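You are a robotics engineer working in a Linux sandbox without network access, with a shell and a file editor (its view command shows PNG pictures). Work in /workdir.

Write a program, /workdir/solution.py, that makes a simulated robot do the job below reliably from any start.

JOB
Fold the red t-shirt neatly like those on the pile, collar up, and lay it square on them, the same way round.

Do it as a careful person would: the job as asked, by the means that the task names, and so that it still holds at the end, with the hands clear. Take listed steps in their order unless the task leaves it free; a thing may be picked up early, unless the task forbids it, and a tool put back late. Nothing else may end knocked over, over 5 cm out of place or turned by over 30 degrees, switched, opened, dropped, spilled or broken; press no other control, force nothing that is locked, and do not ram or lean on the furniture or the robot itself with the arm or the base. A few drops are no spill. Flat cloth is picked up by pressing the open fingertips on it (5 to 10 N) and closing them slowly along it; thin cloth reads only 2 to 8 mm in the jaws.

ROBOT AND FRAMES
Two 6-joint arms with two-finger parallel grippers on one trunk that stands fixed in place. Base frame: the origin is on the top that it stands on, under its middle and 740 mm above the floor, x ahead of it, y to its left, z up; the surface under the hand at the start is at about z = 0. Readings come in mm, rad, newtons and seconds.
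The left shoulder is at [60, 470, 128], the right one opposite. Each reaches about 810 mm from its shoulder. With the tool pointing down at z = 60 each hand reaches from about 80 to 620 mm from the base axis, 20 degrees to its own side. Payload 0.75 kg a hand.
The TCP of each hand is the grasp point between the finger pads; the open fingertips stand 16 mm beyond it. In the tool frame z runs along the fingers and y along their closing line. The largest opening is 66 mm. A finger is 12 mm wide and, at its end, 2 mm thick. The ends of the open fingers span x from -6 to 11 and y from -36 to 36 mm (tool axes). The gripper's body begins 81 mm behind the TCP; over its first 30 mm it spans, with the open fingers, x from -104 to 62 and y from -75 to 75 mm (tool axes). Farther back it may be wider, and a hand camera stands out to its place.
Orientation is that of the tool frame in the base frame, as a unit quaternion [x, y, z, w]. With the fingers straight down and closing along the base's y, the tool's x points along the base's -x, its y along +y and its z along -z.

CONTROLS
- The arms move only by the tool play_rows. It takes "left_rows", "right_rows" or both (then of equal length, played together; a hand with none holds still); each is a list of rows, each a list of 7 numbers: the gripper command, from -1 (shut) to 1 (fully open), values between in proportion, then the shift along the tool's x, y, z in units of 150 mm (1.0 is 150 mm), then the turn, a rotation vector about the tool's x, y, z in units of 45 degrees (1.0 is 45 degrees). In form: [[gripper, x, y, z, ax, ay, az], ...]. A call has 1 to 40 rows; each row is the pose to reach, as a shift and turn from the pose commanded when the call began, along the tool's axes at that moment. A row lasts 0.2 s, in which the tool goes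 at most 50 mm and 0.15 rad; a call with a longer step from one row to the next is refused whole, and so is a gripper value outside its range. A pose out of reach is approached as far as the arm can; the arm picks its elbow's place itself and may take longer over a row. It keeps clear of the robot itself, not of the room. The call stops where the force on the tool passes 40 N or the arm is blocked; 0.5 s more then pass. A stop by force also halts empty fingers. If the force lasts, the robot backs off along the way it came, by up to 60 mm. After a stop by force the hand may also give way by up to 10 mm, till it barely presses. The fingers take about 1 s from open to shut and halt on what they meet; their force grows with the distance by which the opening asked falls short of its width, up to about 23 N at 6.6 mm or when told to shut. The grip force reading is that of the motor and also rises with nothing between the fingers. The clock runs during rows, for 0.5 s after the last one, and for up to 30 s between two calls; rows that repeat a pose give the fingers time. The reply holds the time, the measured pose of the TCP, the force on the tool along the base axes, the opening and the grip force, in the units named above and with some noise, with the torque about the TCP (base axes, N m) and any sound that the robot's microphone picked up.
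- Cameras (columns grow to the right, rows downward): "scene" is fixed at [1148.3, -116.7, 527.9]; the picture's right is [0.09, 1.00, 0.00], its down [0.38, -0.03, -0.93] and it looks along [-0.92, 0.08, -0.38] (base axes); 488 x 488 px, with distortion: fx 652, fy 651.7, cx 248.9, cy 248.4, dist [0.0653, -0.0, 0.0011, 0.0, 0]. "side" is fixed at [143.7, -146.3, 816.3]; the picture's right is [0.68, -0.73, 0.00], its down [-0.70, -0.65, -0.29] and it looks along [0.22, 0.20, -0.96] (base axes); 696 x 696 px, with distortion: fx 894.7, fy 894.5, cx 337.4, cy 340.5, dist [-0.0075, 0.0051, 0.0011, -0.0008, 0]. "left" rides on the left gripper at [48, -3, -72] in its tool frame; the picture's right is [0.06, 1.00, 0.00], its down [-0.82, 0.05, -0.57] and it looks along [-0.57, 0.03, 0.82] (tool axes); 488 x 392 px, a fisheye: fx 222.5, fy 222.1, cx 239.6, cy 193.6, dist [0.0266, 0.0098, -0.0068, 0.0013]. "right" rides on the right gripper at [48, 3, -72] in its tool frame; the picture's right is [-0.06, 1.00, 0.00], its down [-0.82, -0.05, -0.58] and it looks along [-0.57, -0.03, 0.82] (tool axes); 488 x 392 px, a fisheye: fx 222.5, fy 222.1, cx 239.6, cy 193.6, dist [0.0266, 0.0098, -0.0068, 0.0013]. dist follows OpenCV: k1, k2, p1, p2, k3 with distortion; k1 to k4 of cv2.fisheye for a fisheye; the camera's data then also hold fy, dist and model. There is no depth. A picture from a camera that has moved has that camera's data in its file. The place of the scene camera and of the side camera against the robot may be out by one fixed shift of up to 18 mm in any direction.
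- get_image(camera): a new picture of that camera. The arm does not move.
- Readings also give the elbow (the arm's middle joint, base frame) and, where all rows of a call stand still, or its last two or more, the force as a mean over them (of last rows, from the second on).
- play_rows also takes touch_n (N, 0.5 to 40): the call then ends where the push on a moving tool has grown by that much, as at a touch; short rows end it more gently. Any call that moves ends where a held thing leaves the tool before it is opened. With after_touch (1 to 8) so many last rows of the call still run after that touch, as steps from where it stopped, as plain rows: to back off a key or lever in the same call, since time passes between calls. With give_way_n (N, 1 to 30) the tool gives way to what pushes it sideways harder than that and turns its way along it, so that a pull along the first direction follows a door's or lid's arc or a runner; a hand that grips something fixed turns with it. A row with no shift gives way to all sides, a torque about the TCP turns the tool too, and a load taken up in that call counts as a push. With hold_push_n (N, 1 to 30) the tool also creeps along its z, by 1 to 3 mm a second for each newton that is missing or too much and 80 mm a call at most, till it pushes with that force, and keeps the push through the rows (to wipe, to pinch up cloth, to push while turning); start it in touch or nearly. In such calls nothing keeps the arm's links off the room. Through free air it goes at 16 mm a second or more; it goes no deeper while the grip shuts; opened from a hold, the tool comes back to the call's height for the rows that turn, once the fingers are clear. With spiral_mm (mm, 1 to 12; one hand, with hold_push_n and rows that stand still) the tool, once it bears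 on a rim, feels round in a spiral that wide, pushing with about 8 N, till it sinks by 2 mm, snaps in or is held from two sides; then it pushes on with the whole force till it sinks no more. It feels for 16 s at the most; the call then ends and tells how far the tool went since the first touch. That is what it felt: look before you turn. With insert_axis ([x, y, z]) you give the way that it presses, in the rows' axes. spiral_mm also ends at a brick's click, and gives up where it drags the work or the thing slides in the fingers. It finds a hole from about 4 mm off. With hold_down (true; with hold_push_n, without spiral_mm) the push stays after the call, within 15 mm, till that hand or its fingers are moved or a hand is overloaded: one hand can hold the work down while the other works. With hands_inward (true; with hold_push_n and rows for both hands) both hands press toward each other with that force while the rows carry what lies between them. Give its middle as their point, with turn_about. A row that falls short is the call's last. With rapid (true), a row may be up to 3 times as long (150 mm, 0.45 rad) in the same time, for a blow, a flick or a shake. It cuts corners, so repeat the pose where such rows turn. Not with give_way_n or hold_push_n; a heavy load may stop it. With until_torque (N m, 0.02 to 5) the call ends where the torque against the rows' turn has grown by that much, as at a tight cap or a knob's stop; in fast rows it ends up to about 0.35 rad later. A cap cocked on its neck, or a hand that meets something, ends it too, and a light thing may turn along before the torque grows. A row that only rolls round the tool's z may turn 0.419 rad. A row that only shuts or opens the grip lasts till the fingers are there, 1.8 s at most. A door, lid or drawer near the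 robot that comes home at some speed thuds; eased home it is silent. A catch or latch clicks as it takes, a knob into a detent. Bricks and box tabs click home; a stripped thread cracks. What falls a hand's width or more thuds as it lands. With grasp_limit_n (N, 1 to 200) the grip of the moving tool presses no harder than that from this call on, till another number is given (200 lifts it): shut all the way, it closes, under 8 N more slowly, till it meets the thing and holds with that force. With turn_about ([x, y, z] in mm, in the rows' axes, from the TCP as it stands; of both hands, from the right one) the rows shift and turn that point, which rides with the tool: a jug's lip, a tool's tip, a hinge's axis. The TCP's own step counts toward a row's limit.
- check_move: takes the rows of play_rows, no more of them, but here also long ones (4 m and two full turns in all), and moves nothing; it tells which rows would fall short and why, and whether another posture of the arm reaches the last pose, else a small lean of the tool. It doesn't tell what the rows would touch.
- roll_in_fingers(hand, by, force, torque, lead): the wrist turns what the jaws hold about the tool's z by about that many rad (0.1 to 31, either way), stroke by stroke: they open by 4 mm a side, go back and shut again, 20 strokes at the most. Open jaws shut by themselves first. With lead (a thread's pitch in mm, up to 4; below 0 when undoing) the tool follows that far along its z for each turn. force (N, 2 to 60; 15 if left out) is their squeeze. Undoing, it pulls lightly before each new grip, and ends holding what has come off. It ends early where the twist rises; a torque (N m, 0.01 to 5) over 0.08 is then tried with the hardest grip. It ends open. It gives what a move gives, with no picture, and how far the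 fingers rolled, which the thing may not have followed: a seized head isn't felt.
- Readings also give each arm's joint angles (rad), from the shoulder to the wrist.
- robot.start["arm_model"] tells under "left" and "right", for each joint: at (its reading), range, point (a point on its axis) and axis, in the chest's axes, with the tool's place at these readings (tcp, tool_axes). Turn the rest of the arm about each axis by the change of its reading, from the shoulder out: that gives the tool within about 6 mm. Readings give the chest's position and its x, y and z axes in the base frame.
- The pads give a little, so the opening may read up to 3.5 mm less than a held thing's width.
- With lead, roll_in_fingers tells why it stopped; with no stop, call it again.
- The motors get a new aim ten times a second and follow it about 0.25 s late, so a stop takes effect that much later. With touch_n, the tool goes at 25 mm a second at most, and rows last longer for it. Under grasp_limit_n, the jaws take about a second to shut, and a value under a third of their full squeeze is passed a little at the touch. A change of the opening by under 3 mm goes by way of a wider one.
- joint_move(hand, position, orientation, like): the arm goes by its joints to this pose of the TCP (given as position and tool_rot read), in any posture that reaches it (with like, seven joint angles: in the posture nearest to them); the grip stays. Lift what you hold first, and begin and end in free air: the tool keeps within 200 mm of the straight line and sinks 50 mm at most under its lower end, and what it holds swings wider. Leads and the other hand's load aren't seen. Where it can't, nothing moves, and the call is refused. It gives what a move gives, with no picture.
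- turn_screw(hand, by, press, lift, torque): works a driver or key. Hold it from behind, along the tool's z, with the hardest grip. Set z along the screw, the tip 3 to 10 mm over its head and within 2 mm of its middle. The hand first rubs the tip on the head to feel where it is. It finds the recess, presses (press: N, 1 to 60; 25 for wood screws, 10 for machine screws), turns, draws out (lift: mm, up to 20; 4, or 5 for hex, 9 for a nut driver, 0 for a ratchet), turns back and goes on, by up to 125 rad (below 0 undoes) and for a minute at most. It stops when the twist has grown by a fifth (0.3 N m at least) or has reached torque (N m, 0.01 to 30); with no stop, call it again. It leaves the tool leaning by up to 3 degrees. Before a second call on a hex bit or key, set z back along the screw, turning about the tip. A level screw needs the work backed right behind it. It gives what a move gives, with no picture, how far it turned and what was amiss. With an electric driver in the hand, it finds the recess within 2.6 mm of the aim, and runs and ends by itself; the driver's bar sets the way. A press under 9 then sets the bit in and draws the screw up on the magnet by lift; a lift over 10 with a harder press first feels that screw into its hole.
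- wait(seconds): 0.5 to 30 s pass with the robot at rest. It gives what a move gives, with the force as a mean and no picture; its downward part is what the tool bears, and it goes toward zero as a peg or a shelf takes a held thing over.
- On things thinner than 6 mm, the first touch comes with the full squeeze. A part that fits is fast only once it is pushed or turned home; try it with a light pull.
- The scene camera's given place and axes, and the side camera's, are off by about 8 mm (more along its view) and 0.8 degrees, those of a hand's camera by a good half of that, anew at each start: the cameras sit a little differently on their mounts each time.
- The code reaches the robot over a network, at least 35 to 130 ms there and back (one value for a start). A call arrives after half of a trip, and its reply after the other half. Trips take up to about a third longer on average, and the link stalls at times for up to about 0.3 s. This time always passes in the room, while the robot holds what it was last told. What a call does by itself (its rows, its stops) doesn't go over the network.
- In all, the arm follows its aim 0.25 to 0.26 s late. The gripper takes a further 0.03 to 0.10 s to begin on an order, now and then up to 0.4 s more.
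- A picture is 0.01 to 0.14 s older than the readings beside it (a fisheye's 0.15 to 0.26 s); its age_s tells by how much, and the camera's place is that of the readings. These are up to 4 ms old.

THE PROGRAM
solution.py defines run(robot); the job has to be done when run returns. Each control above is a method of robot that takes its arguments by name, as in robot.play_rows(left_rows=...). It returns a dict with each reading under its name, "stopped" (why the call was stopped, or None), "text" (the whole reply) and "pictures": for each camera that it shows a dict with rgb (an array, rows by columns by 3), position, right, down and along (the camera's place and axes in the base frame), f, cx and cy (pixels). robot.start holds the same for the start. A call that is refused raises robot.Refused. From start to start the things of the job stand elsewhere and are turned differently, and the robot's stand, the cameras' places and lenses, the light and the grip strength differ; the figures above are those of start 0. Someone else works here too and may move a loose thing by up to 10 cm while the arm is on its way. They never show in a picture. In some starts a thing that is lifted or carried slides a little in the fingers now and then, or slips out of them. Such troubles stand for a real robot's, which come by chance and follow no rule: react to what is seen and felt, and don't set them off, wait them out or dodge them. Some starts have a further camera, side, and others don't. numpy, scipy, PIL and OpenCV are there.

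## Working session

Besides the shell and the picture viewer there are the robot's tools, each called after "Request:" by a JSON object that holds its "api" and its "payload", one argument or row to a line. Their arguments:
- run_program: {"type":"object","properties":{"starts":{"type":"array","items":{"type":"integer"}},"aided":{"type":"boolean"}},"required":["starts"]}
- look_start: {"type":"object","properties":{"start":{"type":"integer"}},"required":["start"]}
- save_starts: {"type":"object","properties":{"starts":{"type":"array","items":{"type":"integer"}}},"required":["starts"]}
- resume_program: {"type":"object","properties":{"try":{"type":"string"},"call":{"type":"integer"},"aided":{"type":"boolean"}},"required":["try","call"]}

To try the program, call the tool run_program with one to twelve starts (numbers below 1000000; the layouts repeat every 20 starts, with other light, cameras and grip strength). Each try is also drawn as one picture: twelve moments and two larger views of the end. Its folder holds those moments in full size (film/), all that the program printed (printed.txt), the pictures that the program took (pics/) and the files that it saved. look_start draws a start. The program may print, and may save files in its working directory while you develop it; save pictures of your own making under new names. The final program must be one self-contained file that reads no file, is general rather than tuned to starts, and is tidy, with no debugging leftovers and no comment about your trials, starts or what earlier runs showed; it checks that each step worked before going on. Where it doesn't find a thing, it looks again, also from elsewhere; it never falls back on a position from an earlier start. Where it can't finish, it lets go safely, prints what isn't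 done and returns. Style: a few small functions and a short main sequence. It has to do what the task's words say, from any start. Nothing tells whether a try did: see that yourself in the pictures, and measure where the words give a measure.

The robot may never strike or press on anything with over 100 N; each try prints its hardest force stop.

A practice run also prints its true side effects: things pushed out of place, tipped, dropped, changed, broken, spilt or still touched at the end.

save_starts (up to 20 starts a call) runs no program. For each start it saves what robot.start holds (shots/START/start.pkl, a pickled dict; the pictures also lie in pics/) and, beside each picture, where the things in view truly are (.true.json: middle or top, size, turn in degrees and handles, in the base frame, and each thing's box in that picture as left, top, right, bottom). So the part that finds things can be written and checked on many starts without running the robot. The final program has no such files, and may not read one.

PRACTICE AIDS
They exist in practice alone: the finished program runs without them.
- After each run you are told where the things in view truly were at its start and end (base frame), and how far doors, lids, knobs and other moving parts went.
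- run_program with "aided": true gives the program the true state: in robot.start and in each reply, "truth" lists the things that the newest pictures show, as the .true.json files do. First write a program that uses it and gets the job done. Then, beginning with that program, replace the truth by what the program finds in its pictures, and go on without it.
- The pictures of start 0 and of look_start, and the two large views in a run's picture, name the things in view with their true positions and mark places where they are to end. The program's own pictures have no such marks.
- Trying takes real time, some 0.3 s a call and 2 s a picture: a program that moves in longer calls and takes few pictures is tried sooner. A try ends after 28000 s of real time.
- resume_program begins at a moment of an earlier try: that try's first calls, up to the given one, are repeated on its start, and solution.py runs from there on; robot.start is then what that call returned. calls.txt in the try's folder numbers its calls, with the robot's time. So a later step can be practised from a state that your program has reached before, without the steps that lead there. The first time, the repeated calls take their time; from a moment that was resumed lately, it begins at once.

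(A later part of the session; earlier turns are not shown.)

```bash
cd /workdir && cat src/*.py > solution.py && sed -n '/^# -* cloth/,$p' solution.py; awk 'length>125' solution.py | wc -l; python3 -m pyflakes solution.py 2>&1 | head
```

```text
# ---------------------------------------------------------------- cloth

def hover(rig, grips, opening):
    rig.travel({h: (*at_tip(point + 60 * UP, rotation), opening) for h, (point, rotation) in grips.items()}, 110)


def pinch(rig, grips, opening, enough):
    """Press the open fingertips on the cloth and shut them; too thin a catch is spread out and taken again."""
    rig.touched = True
    rig.move([{h: (*at_tip(point + 3 * UP, rotation), opening) for h, (point, rotation) in grips.items()}], 15)
    for wider, push in ((0, 7), (0.1, 9), (0.2, 10)):
        rig.press(HANDS, opening + wider, push, 4)
        rig.press(HANDS, SHUT, push)
        rig.picked = {h: (rig.tip(h), rig.pose(h)[1]) for h in HANDS}
        if rig.thinnest() >= enough:
            break
    check_hold(rig)


def check_hold(rig):
    if rig.thinnest() < 1:
        raise Trouble("a hand has no cloth in its jaws")


def release(rig, grip):
    rig.fingers(HANDS, grip)
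    rig.picked = {}


def best_grip(arm, point, yaw):
    """(cost, extra yaw, pitch) of the plainest grip at point that the arm can take and lift."""
    options = []
    for extra in (-20, -10, 0, 10, 20):
        for pitch in range(-30, 41, 5):
            position, rotation = at_tip(point, tool(yaw + rad(extra), rad(pitch)))
            strain = max(arm.strain((position + rise * UP, rotation)) for rise in (0, 60))
            options.append(((pitch / 20) ** 2 + (extra / 15) ** 2 + strain, rad(extra), rad(pitch)))
    return min(options)


def plan_side_fold(rig, shirt, pile):
    """Which side to pinch, the hands for its collar and hem ends, their grips, and the place for the strip."""
    options = []
    for side in (1, -1):
        points = placed(shirt, [(-177, side * FOLD), (191, side * FOLD)], 2)
        for hands in (HANDS, HANDS[::-1]):
            costs, extras, pitches = np.transpose([best_grip(rig.arms[h], p, wrap(shirt[2], np.pi))
                                                   for h, p in zip(hands, points)])
            angle = SIDE[hands[1]] * (np.pi / 2 - np.sign(np.cos(pile[2])) * rad(62))
            crowds_pile = np.sin(2 * angle) * pile[1] > 0
            strip = np.array([310, -60 * np.sign(pile[1]), angle])
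            options.append((costs.sum() + 5 * crowds_pile, side, hands, points, extras, pitches, strip))
    return min(options, key=lambda o: o[0])[1:]


def fold_sides(rig, shirt, pile):
    """Lift the shirt by one side fold and lay it so that both sides end under the front; returns the strip's place."""
    side, hands, points, extras, pitches, strip = plan_side_fold(rig, shirt, pile)
    yaw = wrap(shirt[2], np.pi)
    grips = {h: (p, tool(yaw + extra, pitch)) for h, p, extra, pitch in zip(hands, points, extras, pitches)}
    hover(rig, grips, 0.6)
    confirm(rig, HANDS, SHIRT, 3, shirt)
    pinch(rig, grips, 0.6, 2.6)

    a, b = (rig.tip(h) for h in hands)
    turn, inward = wrap(strip[2] - bearing(b - a)), np.sign(np.cos(yaw - shirt[2])) * rad(10)

    def hands_at(middle, f=1.0):
        along = apart(a, b) / 2 * heading(bearing(b - a) + f * turn)
        return {h: (middle + end * along, tool(yaw + f * turn + (1 - f) * extra, (1 - f) * pitch + f * end * inward))
                for h, end, extra, pitch in zip(hands, (-1, 1), extras, pitches)}

    zigzag = [(78, 273 + FOLD), (-30 - FOLD, 2 * FOLD - 9), (3, FOLD - 2), (FOLD - 21, 22), (FOLD - 9, 90)]
    corners = [placed(strip, (0, side * across), z) for across, z in zigzag]
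    start = (a + b) / 2 + 25 * UP
    lift = [hands_at(start + f * (corners[0] - start) + (25 * np.sin(np.pi * f) ** 0.5 + 10 * (1 - f), 0, 0), f)
            for f in np.linspace(0, 0.999, 9)]
    rig.carry(lift, SHUT, 25, hold=3)
    check_hold(rig)
    rig.carry([hands_at(p) for p in between(corners[:4], 3)], SHUT, 20, resume=True)
    release(rig, -0.4)
    rig.carry([hands_at(p) for p in between(corners[3:], 3)[1:]], -0.4, 25, resume=True)
    return strip


def spot(place, along, z):
    """[x, y, z, heading] of a point on a place's long axis."""
    return np.r_[placed(place, (along, 0), z), place[2]]


def astride(middle, reach, leans):
    """Both hands this far to either side of a spot, leaning toward each other by the left's and the right's degrees."""
    place = middle[[0, 1, 3]]
    sides = {h: SIDE[h] * np.sign(np.cos(place[2])) for h in HANDS}
    return {h: (placed(place, (0, sides[h] * reach), middle[2]), tool(place[2] - sides[h] * np.pi / 2, rad(lean)))
            for h, lean in zip(HANDS, leans)}


def leans_for(strip):
    """The hands' leans to pinch the strip and to carry it. Turning them inward keeps the hanging sides tucked in."""
    return [pair if strip.place[1] < 0 else pair[::-1] for pair in ((37, 29), (49, 35))]


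def landing(pile):
    """The spots by which the doubled strip is set on the pile's collar end, laid along it and left."""
    return [spot(pile, along, PILE_TOP + z) for along, z in ((-135, 262), (-117, 225), (87, 26), (97, 110))]


def fold_onto_pile(rig, strip, pile):
    """Lift the strip by its middle, so that it hangs double, and lay it on the pile; returns the pile's place."""
    pinch_leans, leans = leans_for(strip)
    grips = astride(spot(strip.place, -4, 5), REACH, pinch_leans)
    hover(rig, grips, 0.5)
    confirm(rig, HANDS, rectangle(strip.size), STRIP.z, strip.place)
    pinch(rig, grips, 0.5, 3.1)
    a, b = (rig.tip(h) for h in HANDS)

    def hands_at(spots):
        return [astride(p, apart(a, b) / 2, leans) for p in spots]

    start = np.r_[(a + b) / 2, pile[2] + wrap(strip.place[2] - pile[2])]
    rig.carry(hands_at(between([start, np.r_[start[:2], 240, start[3]], landing(pile)[0]], 5)), SHUT, 25, hold=3)
    past_shirt = table_map(rig.shots(HANDS), PILE.z) * (local(pile, GRID)[..., 0] > -30)
    moved = moved_to(past_shirt, rectangle(PILE), pile, 0.06)
    if moved is not None:
        pile = fit_patch(past_shirt, moved, PILE).place
        rig.carry(hands_at(landing(pile)[:1]), SHUT, 15, hold=6, resume=True)
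    check_hold(rig)
    rig.carry(hands_at(between(landing(pile)[:3], 5)), SHUT, 20, resume=True)
    release(rig, -0.3)
    rig.carry(hands_at(between(landing(pile)[2:], 5)[2:]), -0.3, 25, resume=True)
    return pile


# ---------------------------------------------------------------- sliding the pile

def course(place, goal):
    """The smooth way along which a push on one side takes the pile toward goal.

    Returns the places on it, headed along the push, and the point to push on, along and across them.
    """
    length = apart(place, goal)
    turn = np.clip(wrap(goal[2] - place[2]), -length / 200, length / 200)
    slant = wrap(bearing(goal - place) - place[2] - turn / 2)
    quarter = round(slant / (np.pi / 2))
    bend = np.clip(6 * (slant - quarter * np.pi / 2), -length / 300, length / 300)
    f = np.linspace(0, 1, 9)
    angles = place[2] + quarter * np.pi / 2 + turn * f + bend * f * (1 - f)
    points = np.cumsum([(0, 0)] + [heading(a)[:2] for a in (angles[1:] + angles[:-1]) / 2], 0)
    points *= (goal - place)[:2] @ points[-1] / (points[-1] @ points[-1])
    return np.c_[place[:2] + points, angles], (-PILE_BASE[quarter % 2] / 2, np.clip(-5500 * turn / length, -20, 20))


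def push_legs(place, goal):
    """The hand that pushes the pile to goal by the side of its lowest shirt; its way in, along and out."""
    h = "left" if place[1] + goal[1] > 0 else "right"
    places, (side, across) = course(place, goal)
    backward = np.cos(places[4, 2] + SIDE[h] * np.pi / 4) < 0

    def leg(i, gap=0, z=PUSH_HEIGHT):
        tip = placed(places[i], (side - gap, across), z)
        return tip, tool(places[i, 2] + np.pi, -PUSH_LEAN) if backward else tool(places[i, 2], PUSH_LEAN)

    return (h, [leg(0, 48, 130), leg(0, 48, PUSH_HEIGHT + 10), leg(0, 20), leg(0, 3)], [leg(i) for i in range(1, 9)],
            [leg(8, 28, PUSH_HEIGHT + 7), leg(8, 38, 120)])


class Skimmer:
    """A hand that has felt for the table and keeps its fingertips just over it."""

    def __init__(self, rig, h, above):
        rig.carry([{h: above}], OPEN, 20)
        rig.press([h], OPEN, 5, 12)
        self.rig, self.h = rig, h
        self.table, self.trim = rig.tip(h)[2], 11
        if self.table < -8:  # the fingertips are beyond the table's edge
            self.table = 3
            rig.carry([{h: above}], OPEN, 20)

    def height(self):
        return self.rig.tip(self.h)[2] - self.table

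    def go(self, legs):
        rise = (self.table + self.trim) * UP
        self.rig.carry([{self.h: (tip + rise, rotation)} for tip, rotation in legs], OPEN, 24, resume=True)
        if self.rig.reply[self.h + "_force"][2] > 8:
            self.table += np.clip(self.height(), 0, PUSH_HEIGHT)
        self.trim += 0.7 * np.clip(PUSH_HEIGHT - self.height(), -12, 12)


class Pile:
    """The pile as last seen, and its home: where it stood before it was first pushed."""

    def __init__(self):
        self.place = self.home = self.seen = None
        self.shape = PILE
        self.offset = np.zeros(3)  # from the shirt that is seen on top to the pile under it

    def find(self, rig, near):
        """The motif lies toward the end away from the collar."""
        patch = measure(rig, "pile", PILE, near, np.pi / 2)
        if abs(patch.motif[0]) < 12:
            raise Trouble("I cannot tell which way round the pile lies")
        self.place = patch.place + (0, 0, np.pi * (patch.motif[0] < 0))

    def look(self, rig):
        self.seen = measure(rig, "pile", self.shape, self.place)
        self.place = np.r_[placed(self.seen.place, self.offset[:2], 0)[:2], self.seen.place[2] + self.offset[2]]

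    def slide(self, rig, goal):
        h, way_in, along, way_out = push_legs(self.place, goal)
        rig.travel({k: (*rig.arms[h].reach(*way_in[0]), OPEN) if k == h else rest(k) for k in HANDS})
        confirm(rig, [h], rectangle(self.shape), self.shape.z, self.seen.place)
        hand = Skimmer(rig, h, way_in[1])
        for leg in way_in[2:]:
            hand.go([leg])
        start = self.place
        if self.home is None:
            self.home = start
        stride = 2 if apart(start, goal) > 120 else 4
        for i in range(0, len(along), stride):
            if hand.height() > PILE_TOP / 2 - 2:
                raise Trouble("the fingertips ride too high to push the lowest shirt")
            hand.go(along[i:i + stride])
            self.place = start + (i + stride) / len(along) * (goal - start)
        rig.carry([{h: leg} for leg in way_out], OPEN, 25, resume=True)


def awkwardness(rig, legs, lean=15):
    """How much the hands would have to strain, and to lean beyond what is asked, on these legs."""
    cost = 0
    for leg in legs:
        for h, (tip, rotation) in leg.items():
            pose = rig.arms[h].reach(tip, rotation)
            cost += rig.arms[h].strain(pose) + ((pose[1] * rotation.inv()).magnitude() / rad(lean)) ** 2
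    return cost


def staging_place(rig, pile, strip):
    """Where, one push away at most and clear of the strip, both hands lay the shirt on the pile most easily."""
    inward, rim_points = -np.sign(pile[1] * np.cos(pile[2])) * np.pi / 2, edge_points(rectangle(PILE_BASE), 30)[0]
    options = [(0, pile)]
    for length in range(40, 441, 20):
        for turn in rad(np.arange(-60, 61, 10)):
            goal = pile + length * heading(pile[2] + inward + turn / 2) + (0, 0, turn)
            gap = (np.abs(local(strip.place, placed(goal, rim_points, 0))) - strip.size / 2).max(1).min()
            if abs(turn) < length / 220 and gap > 32 and 0 < goal[1] * np.sign(pile[1]) < 300:
                options.append((2 + length / 300 + (turn / rad(40)) ** 2, goal))

    def cost(option):
        hang, _, end, _ = (astride(p, REACH, leans_for(strip)[1]) for p in landing(option[1]))
        return option[0] + awkwardness(rig, [hang], 30) + awkwardness(rig, [end])

    return min(options, key=cost)[1]


# ---------------------------------------------------------------- the job

def let_go(rig):
    """Lay whatever the hands hold down where they took it, spread it, and draw them back along their fingers."""
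    if rig.picked:
        with suppress(Trouble):
            rig.carry([{h: (np.r_[tip[:2], max(tip[2] + 8, share * rig.tip(h)[2])], rotation)
                        for h, (tip, rotation) in rig.picked.items()} for share in (1, 0)], SHUT, 20)
            rig.press(HANDS, SHUT, 5, 4)
            rig.press(HANDS, 0.5, 5)
        with suppress(Trouble):
            release(rig, 0.5)
    for h in HANDS:
        if rig.tip(h)[2] < 80:
            position, rotation = rig.pose(h)
            with suppress(Trouble):
                rig.move([{h: (position - 70 * rotation.apply(UP), rotation, rig.arms[h].grip)}], 25)
    with suppress(Trouble):
        rig.travel({h: rest(h) for h in HANDS})


def attempt(step, rig, *args):
    """Do a step. Each looks afresh at its work, so after letting go it can be tried again."""
    for tries_left in (2, 1, 0):
        rig.strict = tries_left > 0
        try:
            return step(rig, *args)
        except Trouble as trouble:
            let_go(rig)
            if not tries_left:
                raise
            print(f"Trying again: {trouble}.")


def make_strip(rig, pile):
    shirt, near = find_things(rig)
    pile.find(rig, near)
    return fold_sides(rig, shirt, pile.place)


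def check_strip(rig, place):
    strip = measure(rig, "half-folded shirt", STRIP, place)
    if strip.motif[0] > -30 or strip.size[0] < 370 or strip.size[1] > 230:
        raise Trouble("the sides do not lie folded under the front")
    return strip


def fetch_pile(rig, pile, strip):
    for _ in range(3):
        pile.look(rig)
        goal = staging_place(rig, pile.place, strip)
        if goal is pile.place:
            return
        pile.slide(rig, goal)
    raise Trouble("the pile is not within reach of both hands")


def stack(rig, pile, strip):
    pile.place = fold_onto_pile(rig, check_strip(rig, strip.place), pile.place)
    pile.shape = PACKET


def check_stack(rig, pile):
    packet = measure(rig, "folded shirt", PACKET, pile.place)
    offset = np.r_[local(packet.place, pile.place), pile.place[2] - packet.place[2]]
    if any(np.abs(offset) > (30, 30, rad(15))) or packet.motif[0] < 12 or any(packet.size > PILE_BASE + 45):
        raise Trouble("it does not lie square and collar up")
    pile.offset = offset


def return_pile(rig, pile):
    for allowed in (25, 25, 32, 40):
        pile.look(rig)
        if apart(pile.place, pile.home) < allowed and abs(pile.place[2] - pile.home[2]) < rad(20):
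            return
        pile.slide(rig, pile.home)
    raise Trouble("it keeps ending beside it")


def run(robot):
    rig, pile = Rig(robot), Pile()
    try:
        strip = attempt(check_strip, rig, attempt(make_strip, rig, pile))
        attempt(fetch_pile, rig, pile, strip)
        attempt(stack, rig, pile, strip)
        attempt(check_stack, rig, pile)
    except Trouble as trouble:
        print(f"Not done: the shirt is not folded neatly onto the pile; {trouble}.")
    try:
        if pile.home is not None:
            attempt(return_pile, rig, pile)
    except Trouble as trouble:
        print(f"Not done: the pile is not back in its place; {trouble}.")
    let_go(rig)
0
python3.13: No module named pyflakes
```

```bash
cd /workdir && cat src/*.py | diff - solution.py && echo same && wc -l solution.py && cat solution.py | sed -n 1,330p
```

```text
same
882 solution.py
"""Fold the red t-shirt like those on the pile and lay it square on them, the same way round.

1. The hand cameras find the shirt and the pile. The shirt's outline also shows how far the arms
   truly are from where they are read.
2. Both hands pinch the shirt along one side fold, lift it and lay it down in a zigzag that tucks
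   both sides and sleeves under the front, which leaves a strip.
3. If only one arm reaches the pile, that arm slides it to where both do.
4. Both hands pinch the strip across its middle, so that it hangs double, and lay it on the pile
   with the collar half on top.
5. The pile is slid back to where it stood.

Lengths are in mm. A place is [x, y, heading] of a thing's middle, headed away from its collar.
A pose is (position of the TCP, rotation).
"""
import re
from collections import namedtuple
from contextlib import suppress

import cv2
import numpy as np
from scipy.ndimage import binary_dilation, binary_erosion, binary_fill_holes, map_coordinates
from scipy.spatial.transform import Rotation as Rot

rad = np.radians
HANDS = ("left", "right")
SIDE = {"left": 1, "right": -1}
UP = np.array([0.0, 0.0, 1.0])
OPEN, SHUT = 1.0, -1.0

# The gripper, in its own axes, and how far the joints give under the arm's weight.
TIP = 16.0
CAMERA, GAZE = np.array([48.0, 0, -72]), np.array([-0.5, 0, 0.866])
BODY = np.array([[x, y, z] for x in np.linspace(-104, 62, 8) for y in np.linspace(-75, 75, 7) for z in (-81, -111)])
SAG = rad([0, 0.7, 0.5, 0, 0, 0])

# The shirt lying open, from the neck round to the hem, and where its side folds run.
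HALF_SHIRT = [(-216, 0), (-219, 28), (-225, 45), (-231, 54), (-220, 66), (-208, 100), (-192, 138), (-164, 196),
              (-129, 252), (-119, 257), (-28, 202), (-44, 166), (218, 166), (218, 0)]
SHIRT = np.array(HALF_SHIRT + [(u, -v) for u, v in HALF_SHIRT[-2:0:-1]], float)
FOLD = 86.0
REACH = 50.0  # how far from the middle line the strip is pinched

# Length, width and the height of the outline, as seen from above.
Shape = namedtuple("Shape", "length width z")
STRIP, PILE, PACKET = Shape(438, 2 * FOLD, 6), Shape(207, 173, 38), Shape(220, 176, 55)
PILE_TOP, PILE_BASE = 42.0, np.array([229.0, 189.0])
PUSH_HEIGHT, PUSH_LEAN = 4.0, rad(10)


class Trouble(Exception):
    """A step did not work."""


# ---------------------------------------------------------------- geometry

def unit(v):
    return np.asarray(v, float) / (np.linalg.norm(v) + 1e-12)


def heading(angle):
    return np.array([np.cos(angle), np.sin(angle), 0.0])


def bearing(v):
    return np.arctan2(v[1], v[0])


def apart(a, b):
    return np.hypot(a[0] - b[0], a[1] - b[1])


def wrap(angle, period=2 * np.pi):
    return (angle + period / 2) % period - period / 2


def placed(place, points, z):
    """Points given along and across a place, in the base frame at height z."""
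    c, s = np.cos(place[2]), np.sin(place[2])
    u, v = np.moveaxis(np.asarray(points, float), -1, 0)
    return np.stack([place[0] + c * u - s * v, place[1] + s * u + c * v, np.full(u.shape, float(z))], -1)


def local(place, points):
    """Points of the base frame, along and across a place."""
    d = np.asarray(points, float)[..., :2] - place[:2]
    return np.stack([d @ heading(place[2])[:2], d @ heading(place[2] + np.pi / 2)[:2]], -1)


def rectangle(size):
    return np.array([(-1, -1), (-1, 1), (1, 1), (1, -1)]) * np.array(size[:2]) / 2


def edge_points(outline, step):
    """Points along a clockwise outline, with their outward normals."""
    points, normals = [], []
    for a, b in zip(outline, np.roll(outline, -1, 0)):
        n, along = max(1, int(apart(a, b) / step)), unit(b - a)
        points += [a + (b - a) * (i + 0.5) / n for i in range(n)]
        normals += [[-along[1], along[0]]] * n
    return np.array(points), np.array(normals)


def tool(yaw, pitch=0.0, roll=0.0):
    """Fingers down, closing across heading(yaw); pitch points them along it, roll to its left."""
    return Rot.from_euler("ZXY", [yaw, roll, np.pi - pitch])


def yaw_of(rotation):
    return bearing(np.cross(rotation.apply([0, 1, 0]), UP))


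def at_tip(point, rotation):
    return point - TIP * rotation.apply(UP), rotation


def shifted(pose, twist):
    return pose[0] + twist[:3], Rot.from_rotvec(twist[3:]) * pose[1]


# ---------------------------------------------------------------- arms

class Arm:
    """One arm's kinematics; error holds six joint offsets and the twist of the camera on its mount."""

    def __init__(self, name, start):
        model = start["arm_model"][name]
        points = np.array(model["point"], float)
        self.name = name
        self.shoulder = points[1] + start["chest position"]
        self.upper = np.linalg.norm(points[3] - points[1])
        self.fore = np.linalg.norm(points[5] - points[3])
        self.hand = np.linalg.norm(model["tcp"] - points[5])
        self.error = np.zeros(12)
        self.grip = OPEN

    def joints(self, pose):
        """A point on each joint's axis, and the axes."""
        along = pose[1].apply(UP)
        wrist = pose[0] - self.hand * along
        d = wrist - self.shoulder
        span, out = np.linalg.norm(d), heading(bearing(d))
        cosine = (self.upper**2 + span**2 - self.fore**2) / (2 * self.upper * span)
        rise = np.arcsin(d[2] / span) + np.arccos(min(1.0, cosine))
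        elbow = self.shoulder + self.upper * (np.cos(rise) * out + np.sin(rise) * UP)
        fore, side = unit(wrist - elbow), np.cross(UP, out)
        axes = np.array([UP, side, side, fore, unit(np.cross(fore, along)), along])
        return np.array([self.shoulder, self.shoulder, elbow, wrist, wrist, wrist]), axes

    def jacobian(self, pose, point):
        points, axes = self.joints(pose)
        return np.vstack([np.cross(axes, point - points).T, axes.T])

    def read_pose(self, reply):
        return np.array(reply[self.name + "_position"], float), Rot.from_quat(reply[self.name + "_tool_rot"])

    def true_pose(self, reply):
        pose = self.read_pose(reply)
        return shifted(pose, self.jacobian(pose, pose[0]) @ self.error[:6])

    def command(self, pose):
        """The pose to ask for so that the hand truly comes to this one."""
        return shifted(pose, -self.jacobian(pose, pose[0]) @ (self.error[:6] + SAG))

    def camera_map(self, reply, pic):
        """The matrix that turns the arm's error into the twist of its camera."""
        pose = self.read_pose(reply)
        return np.hstack([self.jacobian(pose, pic["position"]), np.kron(np.eye(2), pose[1].as_matrix())])

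    def margins(self, pose):
        """Room left to the arm's limits, to the robot's column and to the table, in mm or degrees."""
        pose = self.command(pose)
        (shoulder, _, elbow, wrist, _, _), axes = self.joints(pose)
        body = pose[0] + pose[1].apply(BODY)
        links = np.vstack([np.linspace(elbow, wrist, 8), np.linspace(wrist, pose[0], 8)])
        cosines = [axes[3] @ axes[5], axes[4] @ pose[1].apply([0, 1, 0]), unit(elbow - shoulder)[2]]
        bend, roll, stoop = np.degrees(np.arccos(np.clip(cosines, -1, 1)))
        return np.array([588 - np.linalg.norm(wrist - shoulder), 121 - bend, bend - 12, 165 - roll, 77 - stoop,
                         np.hypot(*body.T[:2]).min() - 36, np.hypot(*links.T[:2]).min() - 80, body[:, 2].min() - 20])

    def strain(self, pose):
        return float((np.minimum(self.margins(pose), 0) ** 2).sum()) / 16

    def reach(self, tip, rotation):
        """The pose with the fingertips at tip, leaned from the rotation no more than the arm needs."""
        side = np.cross(heading(bearing(tip - self.shoulder)), UP)
        least, best = np.inf, None
        for lean in sorted(rad(np.arange(-30, 81, 2.5)), key=abs):
            pose = at_tip(tip, Rot.from_rotvec(lean * side) * rotation)
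            strain = self.strain(pose)
            if strain < least - 0.05:
                least, best = strain, pose
            if strain < 0.05:
                break
        return best


class Rig:
    """Both arms, moved in true poses. A goal is (position, rotation, grip)."""

    def __init__(self, robot):
        self.robot, self.reply = robot, robot.start
        self.arms = {h: Arm(h, robot.start) for h in HANDS}
        self.aim = {}  # the last pose asked of each hand, while it is known
        self.picked = {}  # where each hand took the cloth that it holds
        self.touched = False  # whether the shirt has been handled yet
        self.strict = True  # doubtful signs count as failure while a step can still be tried again

    def pose(self, h):
        return self.arms[h].true_pose(self.reply)

    def tip(self, h):
        position, rotation = self.pose(h)
        return position + TIP * rotation.apply(UP)

    def thinnest(self):
        return min(self.reply[h + "_grip_width"] for h in HANDS)

    def shots(self, hands):
        return [Shot(self.arms[h], self.reply, self.robot.get_image(camera=h)["pictures"][h]) for h in hands]

    def play(self, rows, **options):
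        try:
            self.reply = self.robot.play_rows(**{h + "_rows": np.array(r).tolist() for h, r in rows.items()}, **options)
        except self.robot.Refused as refusal:
            raise Trouble(f"a move was refused: {refusal}") from refusal
        if self.reply["stopped"]:
            self.aim = {}
            raise Trouble(self.reply["stopped"])

    def fingers(self, hands, grip, rows=1, **options):
        for h in hands:
            self.arms[h].grip = grip
        self.play({h: [[grip, 0, 0, 0, 0, 0, 0]] * rows for h in hands}, **options)

    def press(self, hands, grip, force, rows=1):
        """Set the fingers while their tips bear on what is under them."""
        self.aim = {}
        self.fingers(hands, grip, rows, hold_push_n=force)

    def row(self, h, base, goal):
        (p0, r0), (p1, r1) = self.arms[h].command(base[:2]), self.arms[h].command(goal[:2])
        return np.r_[goal[2], r0.inv().apply(p1 - p0) / 150, (r0.inv() * r1).as_rotvec() / (np.pi / 4)]

    def move(self, legs, step, hold=0, resume=False):
        """Go through legs (each hand -> goal), from the last goal if resume is set, else from where the hands are."""
        base = {h: (*(self.aim[h] if resume and h in self.aim else self.pose(h)), self.arms[h].grip) for h in legs[0]}
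        path = subdivide([base] + legs, step) + legs[-1:] * hold
        self.play({h: [self.row(h, base[h], goals[h]) for goals in path[:40]] for h in base})
        short = re.search(r"out of reach.*?row (\d+)", self.reply["text"])
        done = int(short.group(1)) if short else min(40, len(path))
        for h, (position, rotation, grip) in path[done - 1].items():
            self.aim[h], self.arms[h].grip = (position, rotation), grip
            if short and np.linalg.norm(self.pose(h)[0] - position) > 50:
                self.aim = {}
                raise Trouble(f"the {h} hand cannot reach its place")
        if short:
            self.aim = {}
        if path[done:]:
            self.move(path[done:], step, resume=True)

    def carry(self, legs, grip, step, **options):
        """As move, for legs of hand -> (fingertip, rotation); the hands lean where they must."""
        self.move([{h: (*self.arms[h].reach(*leg[h]), grip) for h in leg} for leg in legs], step, **options)

    def travel(self, goals, height=150.0):
        """Take empty hands up, across and down to their goals."""
        ways = [self.overpass(h, goal, height) for h, goal in goals.items()]
        self.move([dict(zip(goals, leg)) for leg in zip(*ways)], 45, hold=1)

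    def overpass(self, h, goal, height):
        """The hand turns the way its wrist allows, and bows out to its own side while it does."""
        arm, (p0, r0), (p1, r1, grip) = self.arms[h], self.pose(h), goal
        a, b = (np.r_[p[:2], max(p[2], height)] for p in (p0, p1))
        out0, out1 = bearing(a - arm.shoulder), bearing(b - arm.shoulder)
        turn = wrap(yaw_of(r1) - out1) + out1 - wrap(yaw_of(r0) - out0) - out0
        lean = (r1 * (Rot.from_rotvec(turn * UP) * r0).inv()).as_rotvec()
        way = [(*arm.reach(a + TIP * r0.apply(UP), r0), arm.grip)]
        for f in np.linspace(0.2, 1, 5):
            rotation = Rot.from_rotvec((f - 1) * turn * UP) * Rot.from_rotvec((f - 1) * lean) * r1
            bow = np.array([0, SIDE[h] * 200 * f * (1 - f) * min(abs(turn), 1.5), 0])
            way.append((*arm.reach(a + f * (b - a) + bow + TIP * rotation.apply(UP), rotation), grip))
        return way + [goal]


def subdivide(legs, step):
    """The goals after the first of legs, filled in so that no hand goes more than step at a time."""
    path = []
    for a, b in zip(legs, legs[1:]):
        turns = {h: (a[h][1].inv() * b[h][1]).as_rotvec() for h in a}
        n = 1 + int(0.999 * max(max(np.linalg.norm(b[h][0] - a[h][0]) / step, np.linalg.norm(turns[h]) / 0.13) for h in a))
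        path += [{h: (a[h][0] + f * (b[h][0] - a[h][0]), a[h][1] * Rot.from_rotvec(f * turns[h]),
                      a[h][2] + f * (b[h][2] - a[h][2])) for h in a} for f in np.arange(1, n + 1) / n]
    return path


def between(corners, n):
    """n evenly spaced points on each leg from corner to corner."""
    return [p + (q - p) * (i + 1) / n for p, q in zip(corners, corners[1:]) for i in range(n)]


def mirrored_goal(h, x, y, z, yaw, pitch=0, roll=0):
    """A goal given for the left hand, in mm and degrees, as either hand takes it."""
    return np.array([x, SIDE[h] * y, z], float), tool(*rad([SIDE[h] * yaw, pitch, SIDE[h] * roll])), OPEN


def rest(h):
    return mirrored_goal(h, 250, 270, 240, -40)


# ---------------------------------------------------------------- seeing

Shot = namedtuple("Shot", "arm reply pic")
Patch = namedtuple("Patch", "place size motif")
RED, BRIGHT = 0.1, 0.45
CELL, CORNER = 2.0, np.array([-150.0, -780.0])
GRID = CORNER + CELL * np.stack(np.meshgrid(np.arange(450), np.arange(780), indexing="ij"), -1)


def camera_twist(shot):
    return shot.arm.camera_map(shot.reply, shot.pic) @ shot.arm.error


def project(pic, points, twist):
    """Pixels of points in a hand's fisheye camera that is off its given place by a twist."""
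    axes = Rot.from_rotvec(twist[3:]).apply([pic["right"], pic["down"], pic["along"]])
    q = (points - pic["position"] - twist[:3]) @ axes.T
    r = np.hypot(q[..., 0], q[..., 1]) + 1e-9
    angle = np.minimum(np.arctan2(r, q[..., 2]), 1.5)
    scale = angle * np.polyval([*pic["dist"][3::-1], 1], angle**2) / r
    return q[..., :2] * scale[..., None] * (pic["f"], pic["fy"]) + (pic["cx"], pic["cy"])
```

```bash
cd /workdir && sed -n 330,620p solution.py
```

```text
    return q[..., :2] * scale[..., None] * (pic["f"], pic["fy"]) + (pic["cx"], pic["cy"])


def colours(pic):
    """How red and how bright each pixel is, against the table's white."""
    rgb = cv2.GaussianBlur(pic["rgb"].astype(np.float32), (0, 0), 0.7)
    plain = rgb[rgb[..., 0] <= 1.3 * rgb[..., 1]]
    rgb /= plain[plain.sum(1) >= np.percentile(plain.sum(1), 75)].mean(0) + 1
    return (rgb[..., 0] - rgb[..., 1:].mean(2)) / (rgb.sum(2) + 0.15), rgb.mean(2)


def table_map(shots, z):
    """The shots laid onto the grid at height z: 1 on red cloth, -1 on what is white, 0 where unseen."""
    points, maps = placed(np.zeros(3), GRID, z), []
    for shot in shots:
        pixels = project(shot.pic, points, camera_twist(shot)).astype(np.float32)
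        red, light = (cv2.remap(m, pixels, None, cv2.INTER_LINEAR) for m in colours(shot.pic))
        ray = shot.pic["position"] - points
        steep = ray[..., 2] > 0.4 * np.linalg.norm(ray, axis=-1)
        maps.append(steep * np.select([red > RED, light > BRIGHT], [1.0, -1.0]))
    return np.sum(maps, 0) / np.maximum(1, np.count_nonzero(maps, 0))


def stencil(outline, angle, cell):
    """1 inside the turned outline and -1 in a band round it, scaled so that a perfect match scores 1."""
    n = int(np.hypot(*outline.T).max() / cell) + 7
    corners = placed([0, 0, angle], outline, 0)[:, 1::-1] / cell + n
    inside = cv2.fillPoly(np.zeros((2 * n + 1, 2 * n + 1), np.uint8), [np.round(16 * corners).astype(np.int32)], 1, shift=4)
    band = binary_dilation(inside, iterations=6) & (inside == 0)
    return (inside / inside.sum() - band / band.sum()) / 2


def search(seen, outline, near=(0, 0, 0), radius=np.inf, turn=np.pi):
    """The place within radius and turn of near where the outline matches the map best, and its score."""
    coarse, cells = cv2.resize(seen, None, fx=1 / 3, fy=1 / 3, interpolation=cv2.INTER_AREA), GRID[1::3, 1::3]
    allowed = np.linalg.norm(cells - near[:2], axis=-1) <= radius
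    found = []
    for angle in near[2] + np.arange(-turn, turn + 0.01, rad(5)):
        scores = cv2.filter2D(coarse, -1, stencil(outline, angle, 3 * CELL), borderType=cv2.BORDER_CONSTANT)
        scores[~allowed] = -1
        found.append((np.r_[cells.reshape(-1, 2)[scores.argmax()], angle], scores.max()))
    return max(found, key=lambda f: f[1])


def within(place, size):
    return (np.abs(local(place, GRID)) < np.array(size[:2]) / 2).all(-1)


def rim(seen, place, shape):
    """Points where the red patch at place borders on the table."""
    inside = within(place, shape)
    count, labels = cv2.connectedComponents(cv2.morphologyEx(np.uint8(seen > 0), cv2.MORPH_OPEN, np.ones((2, 2))))
    votes = np.bincount(labels[inside], minlength=count + 1)[1:]
    patch = binary_fill_holes(np.isin(labels, 1 + np.flatnonzero(votes > 0.05 * inside.sum())))
    return GRID[patch & ~binary_erosion(patch) & binary_dilation((seen < 0) & ~patch, iterations=4)]


def fit_patch(seen, place, shape):
    """The rectangle that fits the red patch at place, and where the white motif lies on it."""
    points, start = rim(seen, place, shape), np.r_[place, shape[:2]]
    x, pull = start.copy(), np.array([1e-3, 1e-3, 1.0, 0.05, 0.05])
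    for scale in (25, 18, 12, 8, 5, 4, 3):
        q = local(x, points)
        out = np.abs(q) - x[3:] / 2
        axis, miss = out.argmax(1), out.max(1)
        sign, normal = np.sign(np.where(axis, q[:, 1], q[:, 0])), x[2] + axis * np.pi / 2
        J = np.c_[sign[:, None] * np.c_[np.cos(normal), np.sin(normal), np.where(axis, q[:, 0], -q[:, 1])],
                  np.eye(2)[axis] / 2]
        w = 1 / (1 + (miss / scale) ** 2) ** 2
        x += np.linalg.solve(J.T @ (J * w[:, None]) + np.diag(pull), J.T @ (w * miss) + pull * (start - x))
    white = local(x, GRID[within(x, x[3:] - 36) & (seen < 0)])
    return Patch(x[:3], x[3:], np.median(white, 0) if len(white) > 100 else np.zeros(2))


def edge_offsets(maps, at, normal, reach):
    """From each pixel along its normal to the nearest step from red to white, and whether there is one."""
    s = np.arange(-reach - 3, reach + 3.1, 0.5)
    q = at[:, None] + s[None, :, None] * normal[:, None]
    red, light = (map_coordinates(m, [q[..., 1], q[..., 0]], order=1) for m in maps)
    edge = (red > RED) & (np.roll(red, -1, 1) <= RED) & (np.roll(light, -6, 1) > BRIGHT) & (np.roll(red, 5, 1) > 1.4 * RED)
    edge[:, :6] = edge[:, -7:] = False
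    i, j = np.arange(len(at)), np.where(edge, np.abs(s), 1e9).argmin(1)
    return s[j] + 0.5 * (red[i, j] - RED) / (red[i, j] - red[i, j + 1] + 1e-9), edge.any(1)


def fit_shirt(shot, place, spread):
    """The changes of camera twist and place that put the shirt's outline on its edges in a shot.

    Returns them with their information matrix, or None where the outline does not fit.
    """
    maps, twist, prior, x = colours(shot.pic), camera_twist(shot), np.linalg.inv(spread), np.zeros(9)
    points, normals = edge_points(SHIRT, 8)
    steps = np.array([0.1] * 3 + [1e-4] * 3 + [0.1, 0.1, 1e-4])

    def pixels(change, p=points):
        return project(shot.pic, placed(place + change[6:], p, 3), twist + change[:6])

    for reach in (30, 22, 15, 10, 6, 4):
        at = pixels(x)
        normal = (pixels(x, points + normals[:, ::-1] * (1, -1)) - at)[:, ::-1] * (-1, 1)
        normal /= np.linalg.norm(normal, axis=1, keepdims=True) + 1e-9
        normal *= np.sign((normal * (pixels(x, points + normals) - at)).sum(1, keepdims=True))
        offset, ok = edge_offsets(maps, at, normal, reach)
        if ok.sum() < 30:
            return None
        J = np.stack([((pixels(x + e) - at) * normal).sum(1) for e in np.diag(steps)], 1)[ok] / steps
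        offset = offset[ok] + J @ x
        for scale in (reach, reach / 3, reach / 3, reach / 3):
            w = 0.25 / (1 + ((offset - J @ x) / scale) ** 2)
            x = np.linalg.solve(J.T @ (J * w[:, None]) + prior, J.T @ (w * offset))
    return (x, J.T @ (J * w[:, None])) if np.median(np.abs(offset - J @ x)) < 0.9 else None


def calibrate(arms, shots, place, flat):
    """Kalman-filter the shirt's place and, if it is sure to lie flat, the arms' errors; None if too few shots fit."""
    one = flat * np.array([0.017, 0.012, 0.012, 0.045, 0.03, 0.03, 3.5, 3.5, 3.5, 0.005, 0.005, 0.005])
    spread = np.diag(np.r_[one, one, 30, 30, 0.1] ** 2)
    slack = np.diag(np.array([2, 2, 2, 0.005, 0.005, 0.005, 0.1, 0.1, 1e-4]) ** 2)
    state, used = np.r_[arms["left"].error, arms["right"].error, place], dict.fromkeys(HANDS, 0)
    arms["left"].error, arms["right"].error = state[:12], state[12:24]
    for shot in shots:
        H, k = np.zeros((9, 27)), 12 * HANDS.index(shot.arm.name)
        H[:6, k:k + 12], H[6:, 24:] = shot.arm.camera_map(shot.reply, shot.pic), np.eye(3)
        S = H @ spread @ H.T + slack
        fit = fit_shirt(shot, state[24:], S)
        if fit is not None:
            gain = spread @ H.T @ np.linalg.inv(S)
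            spread -= gain @ (S - np.linalg.inv(np.linalg.inv(S) + fit[1])) @ gain.T
            state += gain @ fit[0]
            used[shot.arm.name] += 1
    return state[24:] if min(used.values()) >= 2 or not flat else None


# ---------------------------------------------------------------- looking

LOOKOUTS = [(300, 130, 250, 0, -15, -15), (200, 150, 200, 0, 0, 0), (280, 190, 340, -80, 20, 0),
            (400, 190, 190, -90, 0, 0), (270, 420, 310, 0, -15, 0)]
MORE_LOOKOUTS = [(300, 560, 300, 30, -12, 0), (380, 300, 300, -30, -15, 0), (220, 200, 280, -20, -12, 0)]


def look_round(rig, lookouts):
    shots = []
    for lookout in lookouts:
        rig.move([{h: mirrored_goal(h, *lookout) for h in HANDS}], 45, hold=1)
        shots += rig.shots(HANDS)
    return shots


def find_things(rig):
    """The place of the open shirt and roughly that of the pile; calibrates the arms while the shirt is untouched."""
    shots = []
    for lookouts in (LOOKOUTS, MORE_LOOKOUTS):
        shots += look_round(rig, lookouts)
        shirt, score = search(table_map(shots, 3), SHIRT)
        shirt = calibrate(rig.arms, shots, shirt, not rig.touched) if score > 0.45 else None
        if shirt is not None:
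            covered = within(shirt, (470, 360)) | within(np.r_[placed(shirt, (-115, 0), 0)[:2], shirt[2]], (230, 540))
            pile, score = search(table_map(shots, 25) * ~covered, rectangle(PILE), turn=np.pi / 2)
            if score > 0.45:
                return shirt, pile
    raise Trouble("I see no red shirt lying open" if shirt is None else "I see no pile")


def look_down(rig, place, z, distance):
    """A shot of place from above, with its long axis running between the fingers."""
    target, options = np.r_[place[:2], z], []
    for h, arm in rig.arms.items():
        for yaw in (place[2], place[2] + np.pi):
            for pitch in range(-30, 21, 5):
                rotation = tool(yaw, rad(pitch))
                pose = target - rotation.apply(CAMERA + distance * GAZE), rotation
                cost = ((pitch + 30) / 25) ** 2 + wrap(yaw - bearing(target - arm.shoulder)) ** 2 / 4
                options.append((cost + arm.strain(pose) + apart(target, arm.shoulder) / 300, h, pose))
    _, h, pose = min(options, key=lambda o: o[0])
    rig.travel({k: (*pose, OPEN) if k == h else rest(k) for k in HANDS})
    return rig.shots([h])


def measure(rig, name, shape, place, turn=rad(40)):
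    """The patch of this shape near place, seen from straight above it."""
    for distance in (380, 380, 430) if shape is not STRIP else (430, 430, 470):
        seen = table_map(look_down(rig, place, shape.z, distance), shape.z)
        found, score = search(seen, rectangle(shape), place, 140, turn)
        if score > 0.4:
            patch = fit_patch(seen, found, shape)
            if apart(patch.place, place) < 45 and abs(wrap(patch.place[2] - place[2], np.pi)) < rad(25):
                return patch
            place = patch.place
    raise Trouble(f"I cannot make out the {name}")


def moved_to(seen, outline, place, margin):
    """The place nearby where the outline matches the map better, by this margin, than at its own; else None."""
    found, score = search(seen, outline, place, 130, rad(30))
    return found if score > search(seen, outline, place, 18, rad(5))[1] + margin else None


def confirm(rig, hands, outline, z, place):
    """Check from the hovering hands that the thing they came for has not been moved."""
    if moved_to(table_map(rig.shots(hands), z), outline, place, 0.045 if rig.strict else 0.15) is not None:
        raise Trouble("what the hand came for has been moved")


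# ---------------------------------------------------------------- cloth

def hover(rig, grips, opening):
    rig.travel({h: (*at_tip(point + 60 * UP, rotation), opening) for h, (point, rotation) in grips.items()}, 110)


def pinch(rig, grips, opening, enough):
    """Press the open fingertips on the cloth and shut them; too thin a catch is spread out and taken again."""
    rig.touched = True
    rig.move([{h: (*at_tip(point + 3 * UP, rotation), opening) for h, (point, rotation) in grips.items()}], 15)
    for wider, push in ((0, 7), (0.1, 9), (0.2, 10)):
        rig.press(HANDS, opening + wider, push, 4)
        rig.press(HANDS, SHUT, push)
        rig.picked = {h: (rig.tip(h), rig.pose(h)[1]) for h in HANDS}
        if rig.thinnest() >= enough:
            break
    check_hold(rig)


def check_hold(rig):
    if rig.thinnest() < 1:
        raise Trouble("a hand has no cloth in its jaws")


def release(rig, grip):
    rig.fingers(HANDS, grip)
    rig.picked = {}


def best_grip(arm, point, yaw):
    """(cost, extra yaw, pitch) of the plainest grip at point that the arm can take and lift."""
    options = []
    for extra in (-20, -10, 0, 10, 20):
        for pitch in range(-30, 41, 5):
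            position, rotation = at_tip(point, tool(yaw + rad(extra), rad(pitch)))
            strain = max(arm.strain((position + rise * UP, rotation)) for rise in (0, 60))
            options.append(((pitch / 20) ** 2 + (extra / 15) ** 2 + strain, rad(extra), rad(pitch)))
    return min(options)


def plan_side_fold(rig, shirt, pile):
    """Which side to pinch, the hands for its collar and hem ends, their grips, and the place for the strip."""
    options = []
    for side in (1, -1):
        points = placed(shirt, [(-177, side * FOLD), (191, side * FOLD)], 2)
        for hands in (HANDS, HANDS[::-1]):
            costs, extras, pitches = np.transpose([best_grip(rig.arms[h], p, wrap(shirt[2], np.pi))
                                                   for h, p in zip(hands, points)])
            angle = SIDE[hands[1]] * (np.pi / 2 - np.sign(np.cos(pile[2])) * rad(62))
            crowds_pile = np.sin(2 * angle) * pile[1] > 0
            strip = np.array([310, -60 * np.sign(pile[1]), angle])
            options.append((costs.sum() + 5 * crowds_pile, side, hands, points, extras, pitches, strip))
    return min(options, key=lambda o: o[0])[1:]


def fold_sides(rig, shirt, pile):
    """Lift the shirt by one side fold and lay it so that both sides end under the front; returns the strip's place."""
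    side, hands, points, extras, pitches, strip = plan_side_fold(rig, shirt, pile)
    yaw = wrap(shirt[2], np.pi)
    grips = {h: (p, tool(yaw + extra, pitch)) for h, p, extra, pitch in zip(hands, points, extras, pitches)}
    hover(rig, grips, 0.6)
    confirm(rig, HANDS, SHIRT, 3, shirt)
    pinch(rig, grips, 0.6, 2.6)

    a, b = (rig.tip(h) for h in hands)
    turn, inward = wrap(strip[2] - bearing(b - a)), np.sign(np.cos(yaw - shirt[2])) * rad(10)

    def hands_at(middle, f=1.0):
        along = apart(a, b) / 2 * heading(bearing(b - a) + f * turn)
        return {h: (middle + end * along, tool(yaw + f * turn + (1 - f) * extra, (1 - f) * pitch + f * end * inward))
                for h, end, extra, pitch in zip(hands, (-1, 1), extras, pitches)}

    zigzag = [(78, 273 + FOLD), (-30 - FOLD, 2 * FOLD - 9), (3, FOLD - 2), (FOLD - 21, 22), (FOLD - 9, 90)]
    corners = [placed(strip, (0, side * across), z) for across, z in zigzag]
    start = (a + b) / 2 + 25 * UP
    lift = [hands_at(start + f * (corners[0] - start) + (25 * np.sin(np.pi * f) ** 0.5 + 10 * (1 - f), 0, 0), f)
            for f in np.linspace(0, 0.999, 9)]
    rig.carry(lift, SHUT, 25, hold=3)
    check_hold(rig)
    rig.carry([hands_at(p) for p in between(corners[:4], 3)], SHUT, 20, resume=True)
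    release(rig, -0.4)
    rig.carry([hands_at(p) for p in between(corners[3:], 3)[1:]], -0.4, 25, resume=True)
    return strip


def spot(place, along, z):
    """[x, y, z, heading] of a point on a place's long axis."""
    return np.r_[placed(place, (along, 0), z), place[2]]
```

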